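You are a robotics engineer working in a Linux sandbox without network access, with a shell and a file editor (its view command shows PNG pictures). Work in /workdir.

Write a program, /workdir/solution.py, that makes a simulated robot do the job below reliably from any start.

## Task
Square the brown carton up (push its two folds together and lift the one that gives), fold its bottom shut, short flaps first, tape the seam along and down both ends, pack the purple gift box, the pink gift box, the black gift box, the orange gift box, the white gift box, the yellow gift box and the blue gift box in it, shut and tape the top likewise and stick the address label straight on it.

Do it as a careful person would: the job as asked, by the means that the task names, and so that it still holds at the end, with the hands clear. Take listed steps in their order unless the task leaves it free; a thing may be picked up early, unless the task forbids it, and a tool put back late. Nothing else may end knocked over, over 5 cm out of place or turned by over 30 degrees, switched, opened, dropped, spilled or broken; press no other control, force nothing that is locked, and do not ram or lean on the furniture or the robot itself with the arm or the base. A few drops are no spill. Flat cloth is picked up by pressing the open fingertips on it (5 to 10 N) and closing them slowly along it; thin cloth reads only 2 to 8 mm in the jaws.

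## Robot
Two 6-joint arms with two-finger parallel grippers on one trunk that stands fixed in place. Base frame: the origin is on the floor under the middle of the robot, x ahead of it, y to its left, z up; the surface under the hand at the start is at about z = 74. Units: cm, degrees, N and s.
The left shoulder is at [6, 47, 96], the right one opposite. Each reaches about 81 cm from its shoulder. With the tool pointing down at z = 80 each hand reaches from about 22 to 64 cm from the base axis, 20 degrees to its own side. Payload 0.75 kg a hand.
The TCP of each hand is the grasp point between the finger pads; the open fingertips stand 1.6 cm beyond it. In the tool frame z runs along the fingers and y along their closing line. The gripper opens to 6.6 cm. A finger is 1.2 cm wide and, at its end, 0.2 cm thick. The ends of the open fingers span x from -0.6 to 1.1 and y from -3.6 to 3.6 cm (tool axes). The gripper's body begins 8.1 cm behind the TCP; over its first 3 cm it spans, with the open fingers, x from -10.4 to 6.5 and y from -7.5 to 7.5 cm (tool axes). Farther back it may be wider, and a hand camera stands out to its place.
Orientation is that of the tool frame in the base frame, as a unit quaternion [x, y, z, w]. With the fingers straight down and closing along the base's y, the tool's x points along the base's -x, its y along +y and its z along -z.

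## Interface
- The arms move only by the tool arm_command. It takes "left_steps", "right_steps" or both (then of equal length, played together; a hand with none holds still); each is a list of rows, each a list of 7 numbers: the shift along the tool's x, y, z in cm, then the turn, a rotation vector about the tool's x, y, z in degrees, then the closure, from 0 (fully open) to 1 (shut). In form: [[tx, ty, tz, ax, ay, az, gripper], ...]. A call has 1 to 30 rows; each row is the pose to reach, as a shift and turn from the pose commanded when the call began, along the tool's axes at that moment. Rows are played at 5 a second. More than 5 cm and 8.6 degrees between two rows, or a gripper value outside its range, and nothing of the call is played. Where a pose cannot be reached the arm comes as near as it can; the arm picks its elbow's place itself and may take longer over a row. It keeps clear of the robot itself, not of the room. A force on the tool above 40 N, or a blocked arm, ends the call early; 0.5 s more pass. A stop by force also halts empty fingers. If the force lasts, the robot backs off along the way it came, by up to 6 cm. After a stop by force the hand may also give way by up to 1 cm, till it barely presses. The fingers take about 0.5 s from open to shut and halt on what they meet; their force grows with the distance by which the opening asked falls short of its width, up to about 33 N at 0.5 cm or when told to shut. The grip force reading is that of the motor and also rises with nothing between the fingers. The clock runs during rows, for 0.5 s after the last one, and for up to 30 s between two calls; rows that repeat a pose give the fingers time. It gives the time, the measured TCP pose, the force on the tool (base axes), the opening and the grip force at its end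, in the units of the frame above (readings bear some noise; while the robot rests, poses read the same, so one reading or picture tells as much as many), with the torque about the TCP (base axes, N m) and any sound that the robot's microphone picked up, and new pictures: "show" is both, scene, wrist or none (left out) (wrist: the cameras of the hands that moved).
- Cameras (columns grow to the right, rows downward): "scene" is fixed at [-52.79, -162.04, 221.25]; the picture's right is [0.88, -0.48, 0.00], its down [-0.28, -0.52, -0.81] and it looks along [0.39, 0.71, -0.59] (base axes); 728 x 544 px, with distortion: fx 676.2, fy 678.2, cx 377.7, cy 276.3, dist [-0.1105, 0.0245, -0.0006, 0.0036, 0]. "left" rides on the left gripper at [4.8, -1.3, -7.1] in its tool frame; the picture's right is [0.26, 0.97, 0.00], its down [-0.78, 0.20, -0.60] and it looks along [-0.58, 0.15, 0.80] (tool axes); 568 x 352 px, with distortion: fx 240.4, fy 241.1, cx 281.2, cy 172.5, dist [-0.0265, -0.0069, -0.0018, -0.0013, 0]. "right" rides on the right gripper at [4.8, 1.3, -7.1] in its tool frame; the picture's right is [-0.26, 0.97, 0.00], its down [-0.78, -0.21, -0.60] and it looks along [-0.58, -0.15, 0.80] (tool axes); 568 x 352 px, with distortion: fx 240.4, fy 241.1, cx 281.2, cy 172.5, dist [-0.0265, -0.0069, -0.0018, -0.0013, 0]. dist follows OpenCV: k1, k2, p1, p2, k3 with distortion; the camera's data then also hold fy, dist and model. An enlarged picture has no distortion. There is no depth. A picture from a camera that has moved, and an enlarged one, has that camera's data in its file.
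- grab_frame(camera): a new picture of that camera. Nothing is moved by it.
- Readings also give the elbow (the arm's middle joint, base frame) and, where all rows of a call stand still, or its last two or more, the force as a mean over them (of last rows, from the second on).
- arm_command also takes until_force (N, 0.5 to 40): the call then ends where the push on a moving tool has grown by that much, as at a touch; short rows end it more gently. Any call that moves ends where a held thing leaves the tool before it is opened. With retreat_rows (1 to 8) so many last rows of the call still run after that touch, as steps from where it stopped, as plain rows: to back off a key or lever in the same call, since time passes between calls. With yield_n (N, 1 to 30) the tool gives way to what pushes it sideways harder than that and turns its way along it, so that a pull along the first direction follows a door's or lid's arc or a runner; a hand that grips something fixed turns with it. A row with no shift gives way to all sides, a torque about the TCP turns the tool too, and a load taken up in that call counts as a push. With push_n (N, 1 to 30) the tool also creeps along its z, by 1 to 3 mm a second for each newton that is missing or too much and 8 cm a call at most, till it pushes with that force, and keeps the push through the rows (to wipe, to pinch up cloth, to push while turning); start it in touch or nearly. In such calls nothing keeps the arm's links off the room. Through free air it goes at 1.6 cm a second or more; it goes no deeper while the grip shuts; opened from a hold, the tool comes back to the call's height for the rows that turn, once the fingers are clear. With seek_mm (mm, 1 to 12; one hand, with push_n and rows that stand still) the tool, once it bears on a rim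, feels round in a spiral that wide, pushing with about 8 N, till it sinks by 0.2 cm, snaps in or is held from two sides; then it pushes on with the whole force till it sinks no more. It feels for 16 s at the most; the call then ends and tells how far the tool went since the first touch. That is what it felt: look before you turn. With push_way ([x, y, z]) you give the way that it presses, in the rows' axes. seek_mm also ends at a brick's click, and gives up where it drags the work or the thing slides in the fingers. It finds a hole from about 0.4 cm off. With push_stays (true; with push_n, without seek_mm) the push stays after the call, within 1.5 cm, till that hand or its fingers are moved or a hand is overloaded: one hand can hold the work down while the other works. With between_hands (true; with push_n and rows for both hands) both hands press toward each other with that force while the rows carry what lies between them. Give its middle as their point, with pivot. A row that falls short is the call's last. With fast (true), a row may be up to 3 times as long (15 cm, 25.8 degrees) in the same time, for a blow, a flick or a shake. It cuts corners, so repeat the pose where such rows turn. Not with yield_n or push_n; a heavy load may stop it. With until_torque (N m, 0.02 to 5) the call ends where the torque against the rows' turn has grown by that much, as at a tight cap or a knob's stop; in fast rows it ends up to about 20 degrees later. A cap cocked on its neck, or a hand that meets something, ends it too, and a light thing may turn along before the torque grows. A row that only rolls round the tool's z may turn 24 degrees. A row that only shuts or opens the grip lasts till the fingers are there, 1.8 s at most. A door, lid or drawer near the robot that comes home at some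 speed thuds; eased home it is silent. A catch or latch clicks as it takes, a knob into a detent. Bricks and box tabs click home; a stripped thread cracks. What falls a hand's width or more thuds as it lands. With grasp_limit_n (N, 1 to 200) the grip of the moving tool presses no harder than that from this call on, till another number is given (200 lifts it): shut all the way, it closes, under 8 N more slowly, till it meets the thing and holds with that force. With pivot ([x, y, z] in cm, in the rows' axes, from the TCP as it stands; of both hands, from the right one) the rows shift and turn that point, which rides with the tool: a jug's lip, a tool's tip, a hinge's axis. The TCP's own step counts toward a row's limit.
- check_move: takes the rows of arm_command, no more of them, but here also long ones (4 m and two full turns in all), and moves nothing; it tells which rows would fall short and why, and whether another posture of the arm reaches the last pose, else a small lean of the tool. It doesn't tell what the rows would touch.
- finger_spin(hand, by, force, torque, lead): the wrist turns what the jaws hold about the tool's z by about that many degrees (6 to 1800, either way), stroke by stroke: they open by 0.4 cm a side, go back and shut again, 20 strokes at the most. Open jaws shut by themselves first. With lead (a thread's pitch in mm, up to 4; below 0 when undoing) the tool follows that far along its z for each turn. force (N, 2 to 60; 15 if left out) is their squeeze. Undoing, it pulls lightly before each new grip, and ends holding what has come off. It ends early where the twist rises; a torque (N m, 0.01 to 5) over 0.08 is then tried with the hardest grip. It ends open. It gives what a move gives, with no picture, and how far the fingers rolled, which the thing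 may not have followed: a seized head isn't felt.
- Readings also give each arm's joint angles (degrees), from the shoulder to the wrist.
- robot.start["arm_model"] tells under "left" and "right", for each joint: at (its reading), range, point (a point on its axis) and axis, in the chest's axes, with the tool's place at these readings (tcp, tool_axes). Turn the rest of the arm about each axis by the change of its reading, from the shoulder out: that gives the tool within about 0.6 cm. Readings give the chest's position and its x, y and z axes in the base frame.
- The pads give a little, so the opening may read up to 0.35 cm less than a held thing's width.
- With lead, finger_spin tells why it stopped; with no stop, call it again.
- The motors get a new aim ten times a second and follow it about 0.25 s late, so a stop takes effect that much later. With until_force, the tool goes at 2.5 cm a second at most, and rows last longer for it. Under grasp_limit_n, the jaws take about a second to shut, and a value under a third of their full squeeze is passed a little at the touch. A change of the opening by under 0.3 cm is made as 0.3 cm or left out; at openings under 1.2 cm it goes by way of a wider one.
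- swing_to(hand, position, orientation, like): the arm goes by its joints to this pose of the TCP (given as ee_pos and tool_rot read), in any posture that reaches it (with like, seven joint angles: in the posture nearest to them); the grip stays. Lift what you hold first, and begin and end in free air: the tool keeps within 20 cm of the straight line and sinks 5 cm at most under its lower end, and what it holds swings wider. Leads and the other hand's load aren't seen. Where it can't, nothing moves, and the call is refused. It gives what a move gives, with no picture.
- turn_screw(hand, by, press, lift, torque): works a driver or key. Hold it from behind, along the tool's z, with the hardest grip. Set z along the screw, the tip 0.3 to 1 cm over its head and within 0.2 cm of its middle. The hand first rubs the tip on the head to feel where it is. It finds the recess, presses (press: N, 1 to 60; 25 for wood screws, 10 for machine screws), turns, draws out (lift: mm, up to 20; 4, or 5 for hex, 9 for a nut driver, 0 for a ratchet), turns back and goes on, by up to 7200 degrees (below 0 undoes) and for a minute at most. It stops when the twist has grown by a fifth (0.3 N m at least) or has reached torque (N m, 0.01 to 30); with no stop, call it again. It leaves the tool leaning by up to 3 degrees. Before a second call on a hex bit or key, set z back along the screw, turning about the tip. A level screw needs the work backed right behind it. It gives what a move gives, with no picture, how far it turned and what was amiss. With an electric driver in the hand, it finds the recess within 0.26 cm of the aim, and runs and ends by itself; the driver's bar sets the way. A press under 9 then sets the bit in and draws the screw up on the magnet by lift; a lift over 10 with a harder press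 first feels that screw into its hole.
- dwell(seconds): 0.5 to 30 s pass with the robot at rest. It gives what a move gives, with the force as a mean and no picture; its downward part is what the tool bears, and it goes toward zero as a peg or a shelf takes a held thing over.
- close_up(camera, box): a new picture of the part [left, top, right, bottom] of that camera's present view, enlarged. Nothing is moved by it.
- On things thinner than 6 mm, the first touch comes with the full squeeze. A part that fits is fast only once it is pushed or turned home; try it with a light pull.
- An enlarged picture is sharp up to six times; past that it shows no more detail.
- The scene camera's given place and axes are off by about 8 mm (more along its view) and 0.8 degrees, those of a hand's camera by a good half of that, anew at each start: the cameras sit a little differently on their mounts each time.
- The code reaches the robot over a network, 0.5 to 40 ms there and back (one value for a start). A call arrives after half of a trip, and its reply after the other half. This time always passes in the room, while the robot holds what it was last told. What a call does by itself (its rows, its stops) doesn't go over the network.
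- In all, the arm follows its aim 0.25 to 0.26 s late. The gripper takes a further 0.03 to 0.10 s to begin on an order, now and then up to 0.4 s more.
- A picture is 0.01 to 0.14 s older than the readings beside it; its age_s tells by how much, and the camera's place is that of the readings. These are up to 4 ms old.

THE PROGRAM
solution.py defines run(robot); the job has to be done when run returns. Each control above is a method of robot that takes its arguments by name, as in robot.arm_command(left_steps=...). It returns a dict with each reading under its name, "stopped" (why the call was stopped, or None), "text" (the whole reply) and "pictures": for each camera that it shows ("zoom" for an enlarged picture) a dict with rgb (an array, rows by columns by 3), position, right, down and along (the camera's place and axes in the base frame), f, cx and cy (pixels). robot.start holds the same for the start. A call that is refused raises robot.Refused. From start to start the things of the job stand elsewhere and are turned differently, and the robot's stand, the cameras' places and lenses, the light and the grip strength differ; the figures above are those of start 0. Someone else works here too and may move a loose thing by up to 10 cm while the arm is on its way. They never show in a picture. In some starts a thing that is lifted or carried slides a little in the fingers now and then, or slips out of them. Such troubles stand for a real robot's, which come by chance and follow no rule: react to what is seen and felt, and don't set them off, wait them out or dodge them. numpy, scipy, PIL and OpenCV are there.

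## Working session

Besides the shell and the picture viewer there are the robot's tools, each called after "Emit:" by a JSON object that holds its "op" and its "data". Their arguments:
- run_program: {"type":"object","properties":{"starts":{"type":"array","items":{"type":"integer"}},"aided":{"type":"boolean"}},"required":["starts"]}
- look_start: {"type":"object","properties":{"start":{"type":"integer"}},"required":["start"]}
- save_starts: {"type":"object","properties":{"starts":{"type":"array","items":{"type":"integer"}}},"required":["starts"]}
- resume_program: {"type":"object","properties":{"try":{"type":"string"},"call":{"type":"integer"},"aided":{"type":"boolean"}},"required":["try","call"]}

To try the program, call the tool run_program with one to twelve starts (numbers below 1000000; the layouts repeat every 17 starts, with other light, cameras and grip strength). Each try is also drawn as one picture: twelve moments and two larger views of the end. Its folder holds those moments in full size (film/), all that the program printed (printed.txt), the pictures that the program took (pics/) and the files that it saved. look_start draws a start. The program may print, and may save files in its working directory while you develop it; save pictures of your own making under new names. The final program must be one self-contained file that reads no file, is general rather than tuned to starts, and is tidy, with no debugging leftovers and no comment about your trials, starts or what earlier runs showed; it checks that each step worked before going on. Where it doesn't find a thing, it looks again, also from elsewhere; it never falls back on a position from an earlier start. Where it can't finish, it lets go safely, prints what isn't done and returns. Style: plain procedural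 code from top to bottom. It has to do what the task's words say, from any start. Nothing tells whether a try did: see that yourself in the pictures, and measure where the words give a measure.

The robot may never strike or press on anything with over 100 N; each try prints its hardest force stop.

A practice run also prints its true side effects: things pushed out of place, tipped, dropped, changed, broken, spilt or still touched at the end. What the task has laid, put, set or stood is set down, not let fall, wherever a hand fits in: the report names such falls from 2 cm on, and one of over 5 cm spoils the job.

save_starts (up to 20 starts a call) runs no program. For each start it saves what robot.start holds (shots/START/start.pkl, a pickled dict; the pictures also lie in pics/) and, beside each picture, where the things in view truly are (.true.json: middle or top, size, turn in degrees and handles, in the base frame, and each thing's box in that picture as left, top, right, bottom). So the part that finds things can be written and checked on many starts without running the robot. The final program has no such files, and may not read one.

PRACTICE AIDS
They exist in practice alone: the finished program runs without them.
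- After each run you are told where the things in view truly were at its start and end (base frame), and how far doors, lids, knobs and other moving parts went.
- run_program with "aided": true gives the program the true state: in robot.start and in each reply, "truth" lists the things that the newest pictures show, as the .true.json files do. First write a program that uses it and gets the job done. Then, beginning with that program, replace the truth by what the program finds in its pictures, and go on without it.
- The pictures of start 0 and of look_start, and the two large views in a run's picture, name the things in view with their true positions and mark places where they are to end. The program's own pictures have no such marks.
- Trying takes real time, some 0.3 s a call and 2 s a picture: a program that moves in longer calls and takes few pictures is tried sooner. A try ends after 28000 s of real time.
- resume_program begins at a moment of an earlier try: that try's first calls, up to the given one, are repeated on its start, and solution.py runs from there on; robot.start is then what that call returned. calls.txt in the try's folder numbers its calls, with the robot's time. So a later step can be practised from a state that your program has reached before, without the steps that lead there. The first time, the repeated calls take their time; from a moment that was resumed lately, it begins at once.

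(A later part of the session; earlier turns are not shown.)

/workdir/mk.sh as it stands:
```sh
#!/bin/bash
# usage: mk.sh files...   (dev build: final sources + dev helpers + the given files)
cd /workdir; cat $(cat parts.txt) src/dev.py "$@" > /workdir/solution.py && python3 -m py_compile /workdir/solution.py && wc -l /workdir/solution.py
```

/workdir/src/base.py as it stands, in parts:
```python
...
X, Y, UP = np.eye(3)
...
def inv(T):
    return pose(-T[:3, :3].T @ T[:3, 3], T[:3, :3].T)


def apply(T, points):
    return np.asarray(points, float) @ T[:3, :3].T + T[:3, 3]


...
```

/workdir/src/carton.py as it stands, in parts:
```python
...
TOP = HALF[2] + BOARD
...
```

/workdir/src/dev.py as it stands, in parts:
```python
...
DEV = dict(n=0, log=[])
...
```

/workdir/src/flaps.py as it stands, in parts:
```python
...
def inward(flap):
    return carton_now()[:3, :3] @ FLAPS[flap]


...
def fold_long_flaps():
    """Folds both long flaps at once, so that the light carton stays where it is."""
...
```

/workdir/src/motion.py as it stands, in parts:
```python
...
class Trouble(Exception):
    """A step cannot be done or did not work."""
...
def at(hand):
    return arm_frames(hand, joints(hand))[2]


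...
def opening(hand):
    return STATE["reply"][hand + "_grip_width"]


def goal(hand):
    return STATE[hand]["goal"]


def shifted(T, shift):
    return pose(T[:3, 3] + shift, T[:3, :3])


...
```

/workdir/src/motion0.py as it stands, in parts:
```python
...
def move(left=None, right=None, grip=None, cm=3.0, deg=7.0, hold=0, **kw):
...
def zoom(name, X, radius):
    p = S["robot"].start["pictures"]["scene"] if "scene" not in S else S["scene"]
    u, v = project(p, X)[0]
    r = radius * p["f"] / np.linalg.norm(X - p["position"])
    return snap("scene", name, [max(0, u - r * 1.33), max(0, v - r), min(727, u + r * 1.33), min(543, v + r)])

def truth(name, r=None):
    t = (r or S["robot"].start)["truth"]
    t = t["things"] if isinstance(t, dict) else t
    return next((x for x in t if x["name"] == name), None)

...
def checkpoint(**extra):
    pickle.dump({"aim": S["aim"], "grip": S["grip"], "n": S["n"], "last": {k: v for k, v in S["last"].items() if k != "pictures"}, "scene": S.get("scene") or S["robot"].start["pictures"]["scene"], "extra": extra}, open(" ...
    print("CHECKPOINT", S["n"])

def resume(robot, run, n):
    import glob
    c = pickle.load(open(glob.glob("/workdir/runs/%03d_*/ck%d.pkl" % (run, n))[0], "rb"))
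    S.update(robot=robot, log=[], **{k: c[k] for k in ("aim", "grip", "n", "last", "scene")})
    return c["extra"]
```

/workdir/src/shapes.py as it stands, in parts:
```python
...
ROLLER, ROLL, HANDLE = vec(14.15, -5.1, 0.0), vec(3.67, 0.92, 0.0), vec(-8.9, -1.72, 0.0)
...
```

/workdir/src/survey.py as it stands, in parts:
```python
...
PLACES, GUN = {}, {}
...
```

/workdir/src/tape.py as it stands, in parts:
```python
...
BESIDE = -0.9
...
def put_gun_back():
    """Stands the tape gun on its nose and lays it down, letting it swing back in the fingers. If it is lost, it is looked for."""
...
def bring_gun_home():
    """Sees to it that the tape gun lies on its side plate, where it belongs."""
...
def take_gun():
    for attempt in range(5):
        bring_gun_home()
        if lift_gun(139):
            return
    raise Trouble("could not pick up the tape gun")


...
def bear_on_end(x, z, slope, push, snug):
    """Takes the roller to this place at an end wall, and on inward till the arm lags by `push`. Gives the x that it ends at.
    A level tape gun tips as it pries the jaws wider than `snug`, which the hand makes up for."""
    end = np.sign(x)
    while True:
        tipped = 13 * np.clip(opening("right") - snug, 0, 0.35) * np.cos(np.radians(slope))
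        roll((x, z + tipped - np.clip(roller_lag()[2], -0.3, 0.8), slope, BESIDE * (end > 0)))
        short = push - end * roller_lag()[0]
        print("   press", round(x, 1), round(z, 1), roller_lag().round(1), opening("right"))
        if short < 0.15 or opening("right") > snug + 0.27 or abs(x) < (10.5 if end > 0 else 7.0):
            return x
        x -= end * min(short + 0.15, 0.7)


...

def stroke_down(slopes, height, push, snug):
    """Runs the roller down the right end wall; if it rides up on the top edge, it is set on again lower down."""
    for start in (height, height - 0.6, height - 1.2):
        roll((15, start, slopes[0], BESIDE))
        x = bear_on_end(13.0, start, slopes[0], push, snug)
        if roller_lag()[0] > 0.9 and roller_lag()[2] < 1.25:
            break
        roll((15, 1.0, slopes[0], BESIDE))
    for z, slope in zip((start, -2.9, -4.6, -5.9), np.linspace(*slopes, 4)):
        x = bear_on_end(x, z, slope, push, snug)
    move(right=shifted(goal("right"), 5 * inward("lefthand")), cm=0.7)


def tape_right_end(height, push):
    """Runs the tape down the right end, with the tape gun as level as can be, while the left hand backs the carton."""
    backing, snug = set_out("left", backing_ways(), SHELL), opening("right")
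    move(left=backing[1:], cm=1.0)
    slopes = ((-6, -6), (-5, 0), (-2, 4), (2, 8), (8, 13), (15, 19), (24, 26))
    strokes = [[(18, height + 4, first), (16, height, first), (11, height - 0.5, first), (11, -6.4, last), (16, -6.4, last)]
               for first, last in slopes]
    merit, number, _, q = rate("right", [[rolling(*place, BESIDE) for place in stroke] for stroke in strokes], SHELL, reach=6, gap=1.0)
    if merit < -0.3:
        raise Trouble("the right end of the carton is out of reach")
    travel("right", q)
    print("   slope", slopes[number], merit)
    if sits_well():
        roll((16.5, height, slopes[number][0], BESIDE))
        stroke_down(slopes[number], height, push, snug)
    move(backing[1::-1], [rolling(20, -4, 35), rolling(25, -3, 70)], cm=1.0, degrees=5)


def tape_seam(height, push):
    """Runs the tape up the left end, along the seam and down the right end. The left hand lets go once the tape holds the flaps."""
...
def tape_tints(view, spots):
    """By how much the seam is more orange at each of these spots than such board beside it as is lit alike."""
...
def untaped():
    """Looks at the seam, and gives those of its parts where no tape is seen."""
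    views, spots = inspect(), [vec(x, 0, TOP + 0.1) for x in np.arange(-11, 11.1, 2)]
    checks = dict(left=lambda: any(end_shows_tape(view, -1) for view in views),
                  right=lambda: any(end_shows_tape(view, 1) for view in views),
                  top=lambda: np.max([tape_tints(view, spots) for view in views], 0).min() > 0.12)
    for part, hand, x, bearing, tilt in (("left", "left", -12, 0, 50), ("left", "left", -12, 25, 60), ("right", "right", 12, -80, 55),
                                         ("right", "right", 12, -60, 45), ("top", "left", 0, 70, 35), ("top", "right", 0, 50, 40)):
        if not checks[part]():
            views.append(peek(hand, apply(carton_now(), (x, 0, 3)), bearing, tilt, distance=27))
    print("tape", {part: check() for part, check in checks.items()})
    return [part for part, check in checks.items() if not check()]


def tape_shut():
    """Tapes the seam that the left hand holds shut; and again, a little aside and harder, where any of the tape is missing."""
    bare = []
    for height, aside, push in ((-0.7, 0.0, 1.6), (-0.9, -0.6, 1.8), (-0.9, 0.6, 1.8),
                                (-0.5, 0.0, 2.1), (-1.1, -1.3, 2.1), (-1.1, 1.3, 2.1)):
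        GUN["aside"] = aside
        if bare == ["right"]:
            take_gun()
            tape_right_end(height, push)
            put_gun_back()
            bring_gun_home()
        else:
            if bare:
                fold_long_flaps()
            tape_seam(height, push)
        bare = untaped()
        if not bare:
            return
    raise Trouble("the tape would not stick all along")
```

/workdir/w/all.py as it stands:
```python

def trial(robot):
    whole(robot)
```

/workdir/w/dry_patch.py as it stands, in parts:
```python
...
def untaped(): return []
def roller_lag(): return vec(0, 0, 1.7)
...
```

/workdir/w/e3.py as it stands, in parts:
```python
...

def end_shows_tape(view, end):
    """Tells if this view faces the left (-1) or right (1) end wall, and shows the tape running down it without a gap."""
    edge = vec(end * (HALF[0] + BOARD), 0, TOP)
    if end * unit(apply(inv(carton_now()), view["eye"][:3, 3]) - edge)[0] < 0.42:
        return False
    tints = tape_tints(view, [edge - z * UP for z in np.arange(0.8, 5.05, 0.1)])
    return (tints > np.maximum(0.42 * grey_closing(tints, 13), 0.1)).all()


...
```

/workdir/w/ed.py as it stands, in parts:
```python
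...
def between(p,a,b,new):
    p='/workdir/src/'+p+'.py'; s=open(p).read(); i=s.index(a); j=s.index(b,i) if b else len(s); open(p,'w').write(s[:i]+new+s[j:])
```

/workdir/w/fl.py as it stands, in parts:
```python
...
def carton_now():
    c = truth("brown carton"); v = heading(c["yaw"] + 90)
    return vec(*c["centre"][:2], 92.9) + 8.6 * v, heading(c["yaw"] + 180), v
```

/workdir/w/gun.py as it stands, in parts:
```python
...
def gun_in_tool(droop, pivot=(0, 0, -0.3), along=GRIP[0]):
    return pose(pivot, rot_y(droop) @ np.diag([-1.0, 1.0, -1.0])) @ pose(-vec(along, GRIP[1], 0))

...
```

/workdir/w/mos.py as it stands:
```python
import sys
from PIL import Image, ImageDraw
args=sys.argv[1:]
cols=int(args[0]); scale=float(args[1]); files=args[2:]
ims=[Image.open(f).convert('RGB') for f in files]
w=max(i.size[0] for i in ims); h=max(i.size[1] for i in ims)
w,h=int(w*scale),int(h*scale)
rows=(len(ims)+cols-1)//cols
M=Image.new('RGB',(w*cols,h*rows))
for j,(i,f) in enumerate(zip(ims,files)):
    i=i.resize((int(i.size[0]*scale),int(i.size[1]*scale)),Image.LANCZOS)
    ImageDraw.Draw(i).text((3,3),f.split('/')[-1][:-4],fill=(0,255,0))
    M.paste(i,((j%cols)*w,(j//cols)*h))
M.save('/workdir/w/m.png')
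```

Emit:
{"op": "resume_program", "data": {"try": "154_start412", "call": 617, "aided": true}}

```text
start 412: the program ran to its end; ended at 1027 s after 78 calls; force stops 0; side effects: none; picture: runs/155_start412/film.png
truly, at the start (base frame, cm): purple gift box middle [34.4, 19.1, 75.9], turned -100.0 degrees; brown carton inside top [45.2, 2.5, 82.8], turned -90.0 degrees; pink gift box middle [53.7, 35.1, 75.9], turned -176.0 degrees; black gift box middle [50.8, 21.8, 75.9], turned -122.0 degrees; orange gift box middle [42.2, 23.1, 75.9], turned -117.0 degrees; white gift box middle [42.0, -54.1, 75.9], turned 75.0 degrees; yellow gift box middle [56.1, -57.3, 75.9], turned -148.0 degrees; blue gift box middle [68.8, -55.2, 75.9], turned 67.0 degrees; address label middle [61.2, 26.0, 81.5], turned -90.0 degrees; brown carton back bottom flap middle [40.3, -14.5, 75.2], turned to 0.0 degrees (shut 90.0, open 0.0); brown carton right bottom flap middle [40.7, -18.0, 74.5], turned to -0.0 degrees (shut 90.0, open 0.0); brown carton back wall middle [49.7, -14.5, 75.2], turned to 178.0 degrees (shut 90.0, open 0.0); brown carton left bottom flap middle [40.7, 6.0, 74.9], turned to 0.0 degrees (shut 90.0, open 0.0); brown carton right wall middle [49.7, -18.0, 74.5], turned to 2.0 degrees (shut 90.0, open 0.0); brown carton front bottom flap middle [40.3, 2.5, 74.2], turned to 0.0 degrees (shut 90.0, open 0.0); brown carton left wall middle [49.7, 6.0, 74.9], turned to 2.0 degrees (shut 90.0, open 0.0)
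truly, at the end (base frame, cm): brown carton middle [43.3, 2.3, 79.2], turned -47.0 degrees; address label middle [61.2, 26.0, 81.5], turned -90.0 degrees; brown carton right wall middle [45.5, -12.8, 79.2], turned to 87.7 degrees (shut 90.0, open 0.0); brown carton right top flap middle [42.6, -9.8, 82.9], turned to 103.0 degrees (shut 90.0, open 0.0); red tape gun middle [51.2, -37.6, 76.9], turned 3.0 degrees; brown carton left wall middle [28.9, 5.0, 79.2], turned to 87.7 degrees (shut 90.0, open 0.0); brown carton back top flap middle [34.2, -7.1, 84.3], turned to 90.2 degrees (shut 90.0, open 0.0); brown carton left top flap middle [31.9, 1.9, 83.9], turned to 89.9 degrees (shut 90.0, open 0.0); brown carton back wall middle [31.1, -10.1, 79.2], turned to 92.3 degrees (shut 90.0, open 0.0); brown carton front top flap middle [40.2, -0.7, 84.3], turned to 90.1 degrees (shut 90.0, open 0.0); brown carton back bottom flap middle [34.2, -7.1, 74.2], turned to 90.0 degrees (shut 90.0, open 0.0); brown carton front bottom flap middle [40.2, -0.7, 74.2], turned to 90.0 degrees (shut 90.0, open 0.0); leaflet middle [83.6, -12.0, 87.3], turned -90.0 degrees
truly, parts that move: brown carton back bottom flap turns from 90 (shut) to 0 (open) degrees: 0 at the start, 0 to 90 on the way, 90 at the end; brown carton right bottom flap turns from 90 (shut) to 0 (open) degrees: -0 at the start, -0 to 89.7 on the way, 89.7 at the end; brown carton back wall turns from 90 (shut) to 0 (open) degrees: 178 at the start, 92.3 to 178 on the way, 92.3 at the end; brown carton left bottom flap turns from 90 (shut) to 0 (open) degrees: 0 at the start, 0 to 89.7 on the way, 89.7 at the end; brown carton right wall turns from 90 (shut) to 0 (open) degrees: 2 at the start, 2 to 87.7 on the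 way, 87.7 at the end; brown carton front bottom flap turns from 90 (shut) to 0 (open) degrees: 0 at the start, 0 to 90 on the way, 90 at the end; brown carton left wall turns from 90 (shut) to 0 (open) degrees: 2 at the start, 2 to 87.7 on the way, 87.7 at the end; brown carton left top flap turns from 90 (shut) to 0 (open) degrees: 90 at the start, 89.9 to 90 on the way, 89.9 at the end
```

```bash
cd /workdir; cut -c1-220 runs/155_start412/printed.txt; ls runs/155_start412/z*.png | xargs -n1 basename | tr '\n' ' '
```

```text
gun [135.8   0.8   1.1  -0.3   0.4] 0.2 0.68
gun [135.9   0.8   1.1  -0.4   0.4] 0.2 0.72
CHECKPOINT 633
   slope (8, 13) 0.9586872946434005
gun [136.6   1.    1.3  -0.2   0.2] 0.3 0.61
   643 cmd [16.5 -0.9  8.  -0.9] read [16.6 -1.4 -0.3] w 2.18 left lag [ 0.1 -0.1 -0. ] gun read [29.9 -0.9 11.9] [29.8 -1.1 12. ] (136.0, 89)
   645 cmd [15.  -0.9  8.  -0.9] read [15.  -1.3 -0.6] w 2.18 left lag [ 0.1 -0.1 -0. ] gun read [28.3 -0.8 11.6] [28.3 -1.  11.7] (136.0, 89)
   647 cmd [13.  -1.2  8.  -0.9] read [13.7 -1.1 -0.9] w 2.26 left lag [ 0.1 -0.1  0. ] gun read [27.  -0.9 11.4] [27.1 -1.1 11.2] (135.0, 88)
   press 13.0 -0.9 [0.7 0.4 0.4] 2.26
   649 cmd [12.3 -0.2  8.  -0.9] read [13.4 -1.  -0.2] w 2.33 left lag [ 0.1 -0.1  0. ] gun read [26.6 -0.9 12.2] [26.6 -1.2 11.7] (135.0, 88)
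   press 12.3 -0.9 [1.1 0.5 0.1] 2.33
   651 cmd [11.6  1.   8.  -0.9] read [12.9 -0.8  1. ] w 2.45 left lag [ 0.1 -0.1  0. ] gun read [26.1 -0.8 13.4] [26.2 -1.5 12.4] (136.0, 83)
   press 11.6 -0.9 [ 1.3  0.7 -0. ] 2.45
   653 cmd [11.   2.6  8.  -0.9] read [12.5 -0.8  2.2] w 2.57 left lag [ 0.1 -0.1  0. ] gun read [25.6 -0.9 14.8] [25.7 -1.9 13.4] (137.0, 80)
   press 11.0 -0.9 [ 1.5  0.7 -0.4] 2.57
   655 cmd [11.   3.9  8.  -0.9] read [12.3 -0.7  3.9] w 2.62 left lag [ 0.1 -0.1  0. ] gun read [25.5 -0.8 16.3] [25.6 -1.9 14.9] (138.0, 80)
   press 11.0 -0.9 [ 1.3  0.8 -0. ] 2.62
   657 cmd [11.   1.6  9.7 -0.9] read [10.9 -1.1  2.9] w 2.32 left lag [ 0.1 -0.1 -0.1] gun read [24.1 -0.7 15.3] [24.2 -1.6 14.9] (140.0, 86)
   press 11.0 -2.9 [-0.1  0.4  1.3] 2.32
   659 cmd [10.3 -1.9  9.7 -0.9] read [10.2 -0.9  0.2] w 2.18 left lag [ 0.1 -0.1 -0. ] gun read [23.6 -0.5 12.2] [23.8 -1.  12.8] (138.0, 90)
   press 10.3 -2.9 [-0.1  0.6  2.2] 2.18
   661 cmd [10.3 -5.4 11.3 -0.9] read [ 9.9 -0.7 -2.4] w 2.39 left lag [ 0.1 -0.1 -0. ] gun read [23.3 -0.4  9.6] [23.7 -1.  11.2] (139.0, 93)
   press 10.3 -4.6 [-0.3  0.8  3. ] 2.39
   663 cmd [10.3 -4.  13.  -0.9] read [10.  -0.9 -2.2] w 2.38 left lag [ 0.1 -0.1 -0. ] gun read [23.  -0.5 10.6] [23.2 -1.2 12.1] (139.0, 93)
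   press 10.3 -5.9 [-0.3  0.6  1.9] 2.38
gun [138.3   0.7   1.1  -0.2  -3. ] 0.7 0.64
inspect [ 37.1  -3.9 -46.8  -2.4  86.7  87.4  90.  101.9] [np.float64(0.56)]
tape {'left': True, 'right': False, 'top': np.True_}
['right']
CHECKPOINT 692
                                                                                                                                                                                                                            
z621.png z628.png z633.png z641.png z643.png z645.png z647.png z649.png z651.png z653.png z655.png z657.png z659.png z661.png z663.png z667.png z677.png z683.png 
```

```bash
cd /workdir/runs/155_start412; python3 ../../w/mos.py 4 0.55 z643.png z647.png z649.png z651.png z653.png z655.png z657.png z659.png z661.png z663.png
```

```text
(no output)
```

View /workdir/w/m.png

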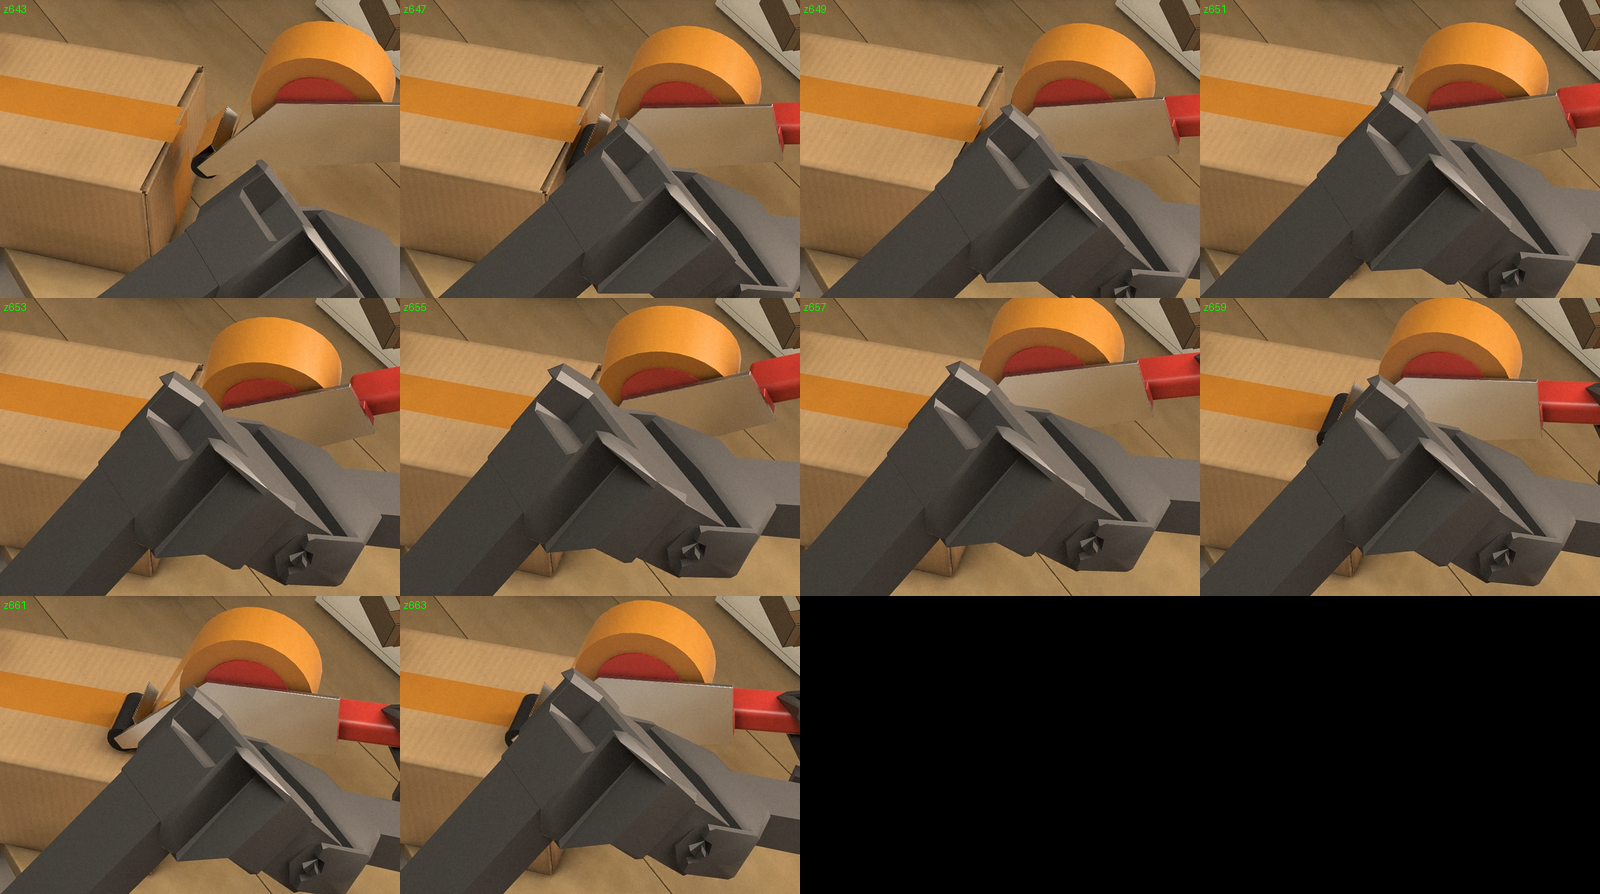

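```bash
cd /workdir; cat w/strokes.py; cat > w/st2.py <<'EOF'
import re,glob,sys
rows=[]
for f in sorted(glob.glob('/workdir/runs/1[345][0-9]_start*/printed.txt')):
    if int(f.split('/')[3][:3])<135: continue
    t=open(f).read(); top=False; cur=None; droop=None
    for l in t.split('\n'):
        if l.startswith('== 6') or l.startswith('== 9') or l.startswith('== 8'): top=True
        m=re.match(r'gun \[ *([\d.]+)',l)
        if m: droop=float(m[1])
        m=re.match(r' +slope \((-?\d+), (-?\d+)\) (-?[\d.]+)',l)
        if m: cur=dict(run=f.split('/')[3],slope=int(m[1]),merit=float(m[3]),droop=droop,top=top,p=[])
        m=re.match(r' +press ([\d.]+) (-?[\d.]+) \[(.*)\] ([\d.]+)',l)
        if m and cur: cur['p'].append((float(m[1]),float(m[2]),[float(x) for x in m[3].split()],float(m[4])))
        if l.startswith('tape {') and cur:
            cur['ok']="'right': True" in l or "'right': np.True_" in l; rows.append(cur); cur=None
from collections import defaultdict
d=defaultdict(list)
for r in rows: d[r['top'],r['slope']].append(r)
for k in sorted(d):
    v=d[k]; print(k,len(v),'ok',sum(r['ok'] for r in v),'droop %.0f-%.0f'%(min(r['droop'] for r in v),max(r['droop'] for r in v)),'pry',sorted(round(max(p[3] for p in r['p'])-r['p'][0][3],2) for r in v if r['p'])[::max(1,len(v)//8)])
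for r in rows:
    if not r['ok']: print(r['run'],r['top'],r['slope'],r['droop'],' | '.join('%.1f %.1f %s %.2f'%(p[0],p[1],'/'.join('%.1f'%x for x in p[2][::2]),p[3]) for p in r['p']))
EOF
python3 w/st2.py
```

```text
import sys,glob,re,numpy as np
rows=[]
for run in sys.argv[1:]:
  for d in sorted(glob.glob('/workdir/runs/%s_*'%run)):
    L=[re.sub(r'\s+',' ',l.replace('[ ','[')).strip() for l in open(d+'/printed.txt') if l.strip()]
    cur=None; phase='B'; place=None
    for l in L:
        if l.startswith('== 8'): phase='T'
        if l.startswith(('glance','inspect')): place=np.array([float(x) for x in l.split('[')[1].split()[:3]])
        if l.startswith('slope'): cur=dict(slope=l.split(')')[0][7:],gun=[],press=[],place=place)
        elif cur is not None and l.startswith('gun') and not cur['press']: cur['gun']=l.split('[')[1].split(']')[0]
        elif cur is not None and l.startswith('press'):
            v=[float(x) for x in re.findall(r'-?\d+\.?\d*',l)]; cur['press'].append(v)
        elif cur is not None and l.startswith('tape'):
            ok="'right': True" in l
            P=cur['press']
            if P:
                a,b=cur['place'],place; h=lambda t:np.array([np.cos(np.radians(t)),np.sin(np.radians(t))])
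                e=b[:2]+12.3*h(b[2])-a[:2]-12.3*h(a[2]); dx,dy=e@h(a[2]),e@h(a[2]+90)
                f=lambda p:'%.1f %.1f|%.1f %.1f %.1f'%tuple(p[:5])
                rows.append((phase,P[-1][3]-dy,'%s %s %s %s %s dx %.1f dy %.1f dyaw %.1f  rel %.1f  readx %.1f  %s'%(d[-12:],phase,'ok ' if ok else 'BAD',cur['slope'].ljust(7),cur['gun'].ljust(24),dx,dy,b[2]-a[2],P[-1][3]-dy,P[-1][0]+P[-1][2]-dx,f(P[-1]))))
            cur=None
for r in sorted(rows): print(r[2])
(False, -6) 38 ok 37 droop 132-148 pry [0.0, 0.0, 0.0, 0.0, 0.0, 0.0, 0.0, 0.0, 0.0, 0.0]
(False, -5) 3 ok 3 droop 128-133 pry [0.0, 0.01, 0.01]
(False, 2) 1 ok 1 droop 139-139 pry [0.05]
(False, 8) 1 ok 0 droop 136-136 pry [0.36]
(True, -2) 27 ok 19 droop 139-151 pry [0.0, 0.0, 0.0, 0.0, 0.0, 0.01, 0.02, 0.03, 0.12]
(True, 2) 20 ok 18 droop 131-144 pry [0.0, 0.0, 0.03, 0.06, 0.07, 0.09, 0.15, 0.17, 0.17, 0.24]
(True, 8) 7 ok 6 droop 132-147 pry [0.09, 0.1, 0.22, 0.26, 0.27, 0.29, 0.38]
135_start306 True -2 140.5 13.0 -0.6 0.8/1.2 2.17 | 12.3 -0.6 1.5/1.7 2.17 | 12.3 -0.6 1.5/1.7 2.17 | 12.3 -3.0 1.6/3.1 2.20 | 12.3 -5.2 1.7/3.3 2.29
135_start308 False -6 141.3 13.0 -0.6 1.0/0.6 2.16 | 12.3 -0.6 1.3/1.7 2.16 | 11.8 -0.6 1.8/1.8 2.16 | 11.8 -0.6 1.8/1.9 2.16 | 11.8 -3.0 1.5/2.9 2.20 | 11.8 -5.2 1.4/3.3 2.28 | 11.5 -5.2 1.7/2.4 2.30
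138_start311 True 8 136.0 13.0 -0.7 0.8/0.1 2.24 | 12.3 -0.7 1.0/0.3 2.35 | 11.6 -0.7 1.2/0.2 2.48 | 11.6 -0.7 1.1/-0.3 2.53 | 11.6 -2.9 1.0/0.5 2.53 | 11.6 -4.6 0.8/0.6 2.53 | 11.6 -5.9 0.8/0.7 2.53
138_start314 True 2 140.3 13.0 -0.7 1.1/0.3 2.17 | 12.3 -0.7 1.7/0.5 2.18 | 12.3 -0.7 1.7/0.6 2.18 | 12.3 -2.9 1.6/0.4 2.20 | 12.3 -4.6 1.6/0.4 2.20 | 12.3 -5.9 1.4/0.5 2.21 | 12.0 -5.9 1.6/0.3 2.24
138_start318 True -2 148.8 13.0 -0.7 1.3/0.2 2.17 | 12.5 -0.7 1.8/0.4 2.17 | 12.5 -0.7 1.8/0.5 2.17 | 12.5 -2.9 1.8/0.8 2.17 | 12.5 -4.6 1.8/0.7 2.17 | 12.5 -5.9 1.7/0.4 2.17
140_start323 True -2 141.6 13.0 -0.7 1.1/0.3 2.16 | 12.3 -0.7 1.5/0.5 2.18 | 12.3 -0.7 1.5/0.4 2.16 | 12.3 -2.9 1.5/0.7 2.16 | 12.3 -4.6 1.5/0.6 2.16 | 12.3 -5.9 1.5/0.6 2.18
140_start326 True 2 140.4 13.0 -0.7 1.4/0.3 2.18 | 12.6 -0.7 1.6/0.5 2.18 | 12.6 -0.7 1.7/0.5 2.18 | 12.6 -2.9 1.7/0.7 2.18 | 12.6 -4.6 1.6/0.6 2.18 | 12.6 -5.9 1.5/0.4 2.18
140_start326 True -2 143.2 13.0 -0.4 1.0/0.3 2.18 | 12.3 -0.4 1.7/0.5 2.18 | 12.3 -0.4 1.7/0.6 2.18 | 12.3 -2.9 1.7/0.9 2.18 | 12.3 -4.6 1.7/1.0 2.18 | 12.3 -5.9 1.6/0.7 2.18 | 12.0 -5.9 1.8/0.3 2.18
141_start337 True -2 142.4 13.0 -0.7 1.1/0.3 2.18 | 12.4 -0.7 1.8/0.4 2.18 | 12.4 -0.7 1.8/0.5 2.18 | 12.4 -2.9 1.8/0.8 2.18 | 12.4 -4.6 1.8/0.8 2.18 | 12.4 -5.9 1.7/0.7 2.18
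141_start337 True -2 140.0 13.0 -0.4 1.0/1.5 2.17 | 12.3 -0.4 1.2/1.9 2.18 | 11.6 -0.4 0.2/2.1 2.17 | 10.9 -0.4 0.2/2.2 2.17 | 10.2 -0.4 0.3/2.1 2.17 | 13.0 -1.0 1.3/0.6 2.17 | 12.4 -1.0 1.8/0.7 2.17 | 12.4 -1.0 1.9/0.8 2.17 | 12.4 -2.9 1.8/0.6 2.17 | 12.4 -4.6 1.8/0.6 2.17 | 12.4 -5.9 1.7/0.4 2.18
141_start337 True -2 143.6 13.0 -1.0 1.0/0.3 2.17 | 12.3 -1.0 1.6/0.5 2.17 | 11.8 -1.0 2.0/0.6 2.17 | 11.8 -1.0 2.1/0.8 2.17 | 11.8 -2.9 2.0/0.7 2.17 | 11.8 -4.6 2.0/0.7 2.17 | 11.8 -5.9 1.9/0.5 2.18
141_start337 True -2 140.4 13.0 0.2 0.4/0.8 2.18 | 12.3 0.2 0.2/1.3 2.17 | 11.6 0.2 0.2/1.4 2.17 | 10.9 0.2 0.1/1.3 2.17 | 10.2 0.2 0.0/1.3 2.17 | 13.0 -0.4 0.4/1.2 2.17 | 12.3 -0.4 0.3/1.8 2.17 | 11.6 -0.4 0.2/1.5 2.17 | 10.9 -0.4 0.4/1.6 2.17 | 10.2 -0.4 0.3/1.6 2.17 | 13.0 -1.0 1.5/1.1 2.17 | 12.3 -1.0 2.2/1.6 2.17 | 12.3 -1.0 0.4/1.7 2.17 | 11.6 -1.0 0.3/1.9 2.17 | 10.9 -1.0 0.5/1.8 2.17 | 10.2 -1.0 0.4/1.8 2.17 | 10.2 -2.9 0.1/2.5 2.24 | 10.2 -4.6 0.0/2.6 2.29 | 10.2 -5.9 0.1/2.9 2.31
155_start412 False 8 135.9 13.0 -0.9 0.7/0.4 2.26 | 12.3 -0.9 1.1/0.1 2.33 | 11.6 -0.9 1.3/-0.0 2.45 | 11.0 -0.9 1.5/-0.4 2.57 | 11.0 -0.9 1.3/-0.0 2.62 | 11.0 -2.9 -0.1/1.3 2.32 | 10.3 -2.9 -0.1/2.2 2.18 | 10.3 -4.6 -0.3/3.0 2.39 | 10.3 -5.9 -0.3/1.9 2.38
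```

```bash
cd /workdir; cat >> w/st2.py <<'EOF'
import numpy as np
last=lambda r:[p for p,q in zip(r['p'],r['p'][1:]+[None]) if q is None or q[1]!=p[1]]
print('ok strokes: min x lag / max z lag at the stops')
print(sorted(min(p[2][0] for p in last(r)) for r in rows if r['ok'] and r['p'])[:12]); print(sorted(max(p[2][2] for p in last(r)) for r in rows if r['ok'] and r['p'])[-20:])
EOF
python3 w/st2.py | tail -3; python3 - <<'EOF'
import sys; sys.path.insert(0,'/workdir/w'); from ed import *
between('tape','def stroke_down(','def tape_right_end(','''def stroke_down(slopes, start, push, snug):
    """Runs the roller down the right end wall from this height. Tells if it bore on the wall all the way, and not on the top edge."""
    x = 13.0
    roll((15, start, slopes[0], BESIDE))
    for z, share in ((start, 0), (start, 0), (-2.9, 0.33), (-4.6, 0.67), (-5.9, 1)):
        x = bear_on_end(x, z, slopes[0] + share * (slopes[1] - slopes[0]), push, snug)
        if z > -3 and (roller_lag()[0] < 0.7 or roller_lag()[2] > 1.25):
            roll((15, 1.0, slopes[0], BESIDE))
            return False
    move(right=shifted(goal("right"), 5 * inward("lefthand")), cm=0.7)
    return True


''')
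sub('tape','''        stroke_down(slopes[number], height, push, snug)
''','''        for lower in (0, 0.7, 1.5):
            if stroke_down(slopes[number], height - lower, push, snug):
                break
''')
sub('tape','tipped = 13 * np.clip','tipped = 11 * np.clip')
sub('tape','opening("right") > snug + 0.27','opening("right") > snug + 0.24')
sub('tape','def end_shows_tape(view, end):','def end_shows_tape(view, end, length=5.0):')
sub('tape','and shows the tape running down it without a gap."""','and shows the tape running so far down it without a gap."""')
sub('tape','''    return (tints > np.maximum(0.42 * grey_closing(tints, 13), 0.1)).all()''','''    return (tints > np.maximum(0.42 * grey_closing(tints, 13), 0.1))[depths <= length].all()''')
sub('tape','''    tints = tape_tints(view, [edge - z * UP for z in np.arange(0.8, 5.05, 0.1)])''','''    depths = np.linspace(0.8, 5.0, 43)
    tints = tape_tints(view, [edge - depth * UP for depth in depths])''')
sub('tape','''                  right=lambda: any(end_shows_tape(view, 1) for view in views),
''','''                  corner=lambda: any(end_shows_tape(view, 1, 1.5) for view in views),
                  right=lambda: any(end_shows_tape(view, 1) for view in views),
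''')
between('tape','def tape_shut(',None,'''def tape_shut():
    """Tapes the seam that the left hand holds shut; and again, a little aside and harder, where any of the tape is missing."""
    bare = []
    for aside, push in ((0.0, 1.6), (-0.6, 1.8), (0.6, 1.8), (0.0, 2.1), (-1.3, 2.1), (1.3, 2.1)):
        GUN["aside"], height = aside, -2.0 if bare and "corner" not in bare else -0.7
        if bare and set(bare) <= {"corner", "right"}:
            take_gun()
            tape_right_end(height, push)
            put_gun_back()
            bring_gun_home()
        else:
            if bare:
                fold_long_flaps()
            tape_seam(height, push)
        bare = untaped()
        if not bare:
            return
    raise Trouble("the tape would not stick all along")
''')
EOF
cat > w/x5.py <<'EOF'

_roll = roll
def roll(*places):
    _roll(*places); C = inv(carton_now()); K0 = gun_in_tool(*GUN["seat"])
    v = zoom(apply(carton_now(), (15, 0, 3)), 13)
    t = truth("red tape gun"); read = apply(C @ at("right") @ K0, ROLLER) - TOP * UP
    off = (apply(C, t["centre"]) - apply(C @ at("right") @ K0, (0, 0, 0))) * 2.9 if t else 0
    print("  ", DEV["n"], "cmd", np.round(places[-1], 1), "read", read.round(1), "w", opening("right"), "true yz", (read + off)[1:].round(1), t and (t.get("yaw"), t.get("tilt")))

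def trial(robot):
    resume(robot, 155, 633)
    GUN["aside"] = -0.6
    tape_right_end(float(open("/workdir/w/at.txt").read()), 1.8)
    put_gun_back()
    print(untaped())
    checkpoint()
EOF
echo -0.9 > w/at.txt; ./mk.sh w/all.py w/x5.py
```

```text
ok strokes: min x lag / max z lag at the stops
[0.0, 0.2, 0.3, 0.3, 0.4, 1.1, 1.2, 1.3, 1.4, 1.5, 1.5, 1.5]
[1.1, 1.1, 1.1, 1.1, 1.1, 1.2, 1.2, 1.2, 1.2, 1.3, 1.3, 1.5, 1.5, 1.6, 1.6, 1.7, 1.8, 1.8, 2.0, 2.8]
2823 /workdir/solution.py
```

Emit:
{"op": "resume_program", "data": {"try": "155_start412", "call": 633, "aided": true}}

```text
start 412: the program ran to its end; ended at 1007 s after 52 calls; force stops 0; side effects: none; picture: runs/156_start412/film.png
truly, at the start (base frame, cm): purple gift box middle [34.4, 19.1, 75.9], turned -100.0 degrees; brown carton inside top [45.2, 2.5, 82.8], turned -90.0 degrees; pink gift box middle [53.7, 35.1, 75.9], turned -176.0 degrees; black gift box middle [50.8, 21.8, 75.9], turned -122.0 degrees; orange gift box middle [42.2, 23.1, 75.9], turned -117.0 degrees; white gift box middle [42.0, -54.1, 75.9], turned 75.0 degrees; yellow gift box middle [56.1, -57.3, 75.9], turned -148.0 degrees; blue gift box middle [68.8, -55.2, 75.9], turned 67.0 degrees; address label middle [61.2, 26.0, 81.5], turned -90.0 degrees; brown carton back bottom flap middle [40.3, -14.5, 75.2], turned to 0.0 degrees (shut 90.0, open 0.0); brown carton right bottom flap middle [40.7, -18.0, 74.5], turned to -0.0 degrees (shut 90.0, open 0.0); brown carton back wall middle [49.7, -14.5, 75.2], turned to 178.0 degrees (shut 90.0, open 0.0); brown carton left bottom flap middle [40.7, 6.0, 74.9], turned to 0.0 degrees (shut 90.0, open 0.0); brown carton right wall middle [49.7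, -18.0, 74.5], turned to 2.0 degrees (shut 90.0, open 0.0); brown carton front bottom flap middle [40.3, 2.5, 74.2], turned to 0.0 degrees (shut 90.0, open 0.0); brown carton left wall middle [49.7, 6.0, 74.9], turned to 2.0 degrees (shut 90.0, open 0.0)
truly, at the end (base frame, cm): brown carton middle [43.3, 2.3, 79.2], turned -47.0 degrees; address label middle [61.2, 26.0, 81.5], turned -90.0 degrees; brown carton left wall middle [28.8, 4.9, 79.2], turned to 87.7 degrees (shut 90.0, open 0.0); brown carton right wall middle [45.5, -12.8, 79.2], turned to 87.7 degrees (shut 90.0, open 0.0); brown carton left top flap middle [31.9, 1.9, 83.9], turned to 89.9 degrees (shut 90.0, open 0.0); brown carton right top flap middle [42.5, -9.8, 82.9], turned to 103.1 degrees (shut 90.0, open 0.0); red tape gun middle [51.5, -37.5, 76.9], turned 3.0 degrees; brown carton back top flap middle [34.2, -7.1, 84.3], turned to 90.2 degrees (shut 90.0, open 0.0); brown carton left bottom flap middle [31.9, 1.9, 74.5], turned to 89.7 degrees (shut 90.0, open 0.0); brown carton front top flap middle [40.1, -0.7, 84.3], turned to 90.1 degrees (shut 90.0, open 0.0); brown carton back wall middle [31.1, -10.1, 79.2], turned to 92.3 degrees (shut 90.0, open 0.0); brown carton back bottom flap middle [34.2, -7.1, 74.2], turned to 90.0 degrees (shut 90.0, open 0.0); brown carton front bottom flap middle [40.1, -0.7, 74.2], turned to 90.0 degrees (shut 90.0, open 0.0); leaflet middle [83.6, -12.0, 87.3], turned -90.0 degrees; label feeder middle [63.8, 26.0, 77.7], turned -90.0 degrees
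truly, parts that move: brown carton back bottom flap turns from 90 (shut) to 0 (open) degrees: 0 at the start, 0 to 90 on the way, 90 at the end; brown carton right bottom flap turns from 90 (shut) to 0 (open) degrees: -0 at the start, -0 to 89.7 on the way, 89.7 at the end; brown carton back wall turns from 90 (shut) to 0 (open) degrees: 178 at the start, 92.3 to 178 on the way, 92.3 at the end; brown carton left bottom flap turns from 90 (shut) to 0 (open) degrees: 0 at the start, 0 to 89.7 on the way, 89.7 at the end; brown carton right wall turns from 90 (shut) to 0 (open) degrees: 2 at the start, 2 to 87.7 on the way, 87.7 at the end; brown carton front bottom flap turns from 90 (shut) to 0 (open) degrees: 0 at the start, 0 to 90 on the way, 90 at the end; brown carton left wall turns from 90 (shut) to 0 (open) degrees: 2 at the start, 2 to 87.7 on the way, 87.7 at the end; brown carton right top flap turns from 90 (shut) to 0 (open) degrees: 103.1 at the start, 103.1 to 103.1 on the way, 103.1 at the end
```

```bash
cd /workdir; cut -c1-220 runs/156_start412/printed.txt; tail -95 runs/152_start417/calls.txt | awk '{printf "%s:%s%s ", $1, substr($4,1,1), (NR%5==0? "("$2")":"")}' | fold -w 200; echo; tail -90 runs/153_start417/calls.txt | awk '{printf "%s:%s%s ", $1, substr($4,1,1), (NR%5==0? "("$2")":"")}' | fold -w 200
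```

```text
   slope (8, 13) 0.9586872946434005
gun [136.9   0.9   1.4  -0.3   0.2] 0.3 0.6
   643 cmd [16.5 -0.9  8.  -0.9] read [16.6 -1.3 -0.4] w 2.18 true yz [-2.3  0.4] (136.0, 89)
   645 cmd [15.  -0.9  8.  -0.9] read [15.  -1.3 -0.7] w 2.18 true yz [-2.1 -0.1] (136.0, 89)
   647 cmd [13.  -1.1  8.  -0.9] read [13.9 -1.  -0.8] w 2.22 true yz [-2.1 -1.2] (135.0, 88)
   press 13.0 -0.9 [0.9 0.5 0.3] 2.22
   649 cmd [12.3 -0.8  8.  -0.9] read [13.2 -1.  -0.6] w 2.33 true yz [-2.1 -2.3] (135.0, 88)
   press 12.3 -0.9 [0.9 0.5 0.2] 2.33
   651 cmd [11.6  0.6  8.  -0.9] read [12.8 -0.8  0.6] w 2.45 true yz [-3.3 -2.6] (136.0, 83)
   press 11.6 -0.9 [1.2 0.7 0. ] 2.45
   653 cmd [11.6  2.   8.  -0.9] read [12.7 -0.7  1.8] w 2.48 true yz [-3.5 -1.5] (137.0, 82)
   press 11.6 -0.9 [ 1.1  0.8 -0.3] 2.48
   655 cmd [11.6  0.6  9.6 -0.9] read [12.8 -0.7  1.2] w 2.48 true yz [-3.4 -2.1] (137.0, 82)
   press 11.6 -2.9 [1.2 0.8 0.6] 2.48
   657 cmd [11.6 -2.  11.4 -0.9] read [12.6 -0.8 -1.4] w 2.48 true yz [-3.6 -4.9] (137.0, 83)
   press 11.6 -4.6 [1.  0.7 0.5] 2.48
   659 cmd [11.6 -3.2 13.  -0.9] read [12.5 -0.8 -3. ] w 2.48 true yz [-3.6 -6.5] (137.0, 83)
   press 11.6 -5.9 [0.9 0.7 0.3] 2.48
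gun [136.    1.    1.3  -0.5  -1.4] 0.5 0.68
inspect [ 37.1  -3.8 -46.6  -2.4  84.5  86.   89.9 101.8] [np.float64(0.57)]
tape {'left': True, 'corner': True, 'right': False, 'top': np.True_}
['right']
CHECKPOINT 682
                                                                                                                                                                                                                            
548:s 549:s 550:a 551:a 552:a(843.5) 553:a 554:g 555:c 556:s 557:g(846.4) 558:s 559:g 560:c 561:s 562:g(852.9) 563:a 564:s 565:s 566:g 567:c(859.6) 568:a 569:a 570:a 571:a 572:a(867.0) 573:a 574:s 575
:s 576:s 577:s(874.3) 578:s 579:s 580:g 581:c 582:s(878.7) 583:g 584:c 585:s 586:s 587:a(883.9) 588:a 589:a 590:a 591:a 592:a(888.5) 593:a 594:s 595:a 596:a 597:a(895.1) 598:a 599:a 600:a 601:a 602:a(
904.7) 603:a 604:a 605:a 606:a 607:a(910.5) 608:a 609:a 610:a 611:a 612:a(916.9) 613:a 614:a 615:a 616:a 617:a(922.3) 618:a 619:a 620:a 621:a 622:a(928.5) 623:a 624:a 625:a 626:a 627:a(934.8) 628:a 62
9:a 630:s 631:g 632:s(941.3) 633:g 634:c 635:s 636:g 637:a(945.3) 638:a 639:s 640:a 641:a 642:s(951.5) 
558:a 559:g 560:c 561:s 562:g(862.7) 563:s 564:g 565:c 566:s 567:g(869.8) 568:a 569:s 570:s 571:g 572:c(876.8) 573:a 574:a 575:a 576:a 577:a(884.4) 578:a 579:s 580:s 581:s 582:s(891.7) 583:s 584:s 585
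:g 586:c 587:s(896.4) 588:g 589:c 590:s 591:s 592:a(901.9) 593:a 594:a 595:a 596:a 597:a(906.5) 598:a 599:s 600:a 601:a 602:a(913.0) 603:a 604:a 605:a 606:a 607:a(922.9) 608:a 609:a 610:a 611:a 612:a(
928.7) 613:a 614:a 615:a 616:a 617:a(935.1) 618:a 619:a 620:a 621:a 622:a(940.5) 623:a 624:a 625:a 626:a 627:a(946.7) 628:a 629:a 630:a 631:a 632:a(952.7) 633:a 634:a 635:s 636:g 637:s(959.1) 638:g 63
9:c 640:s 641:g 642:a(963.6) 643:a 644:s 645:a 646:a 647:s(969.9) 
```

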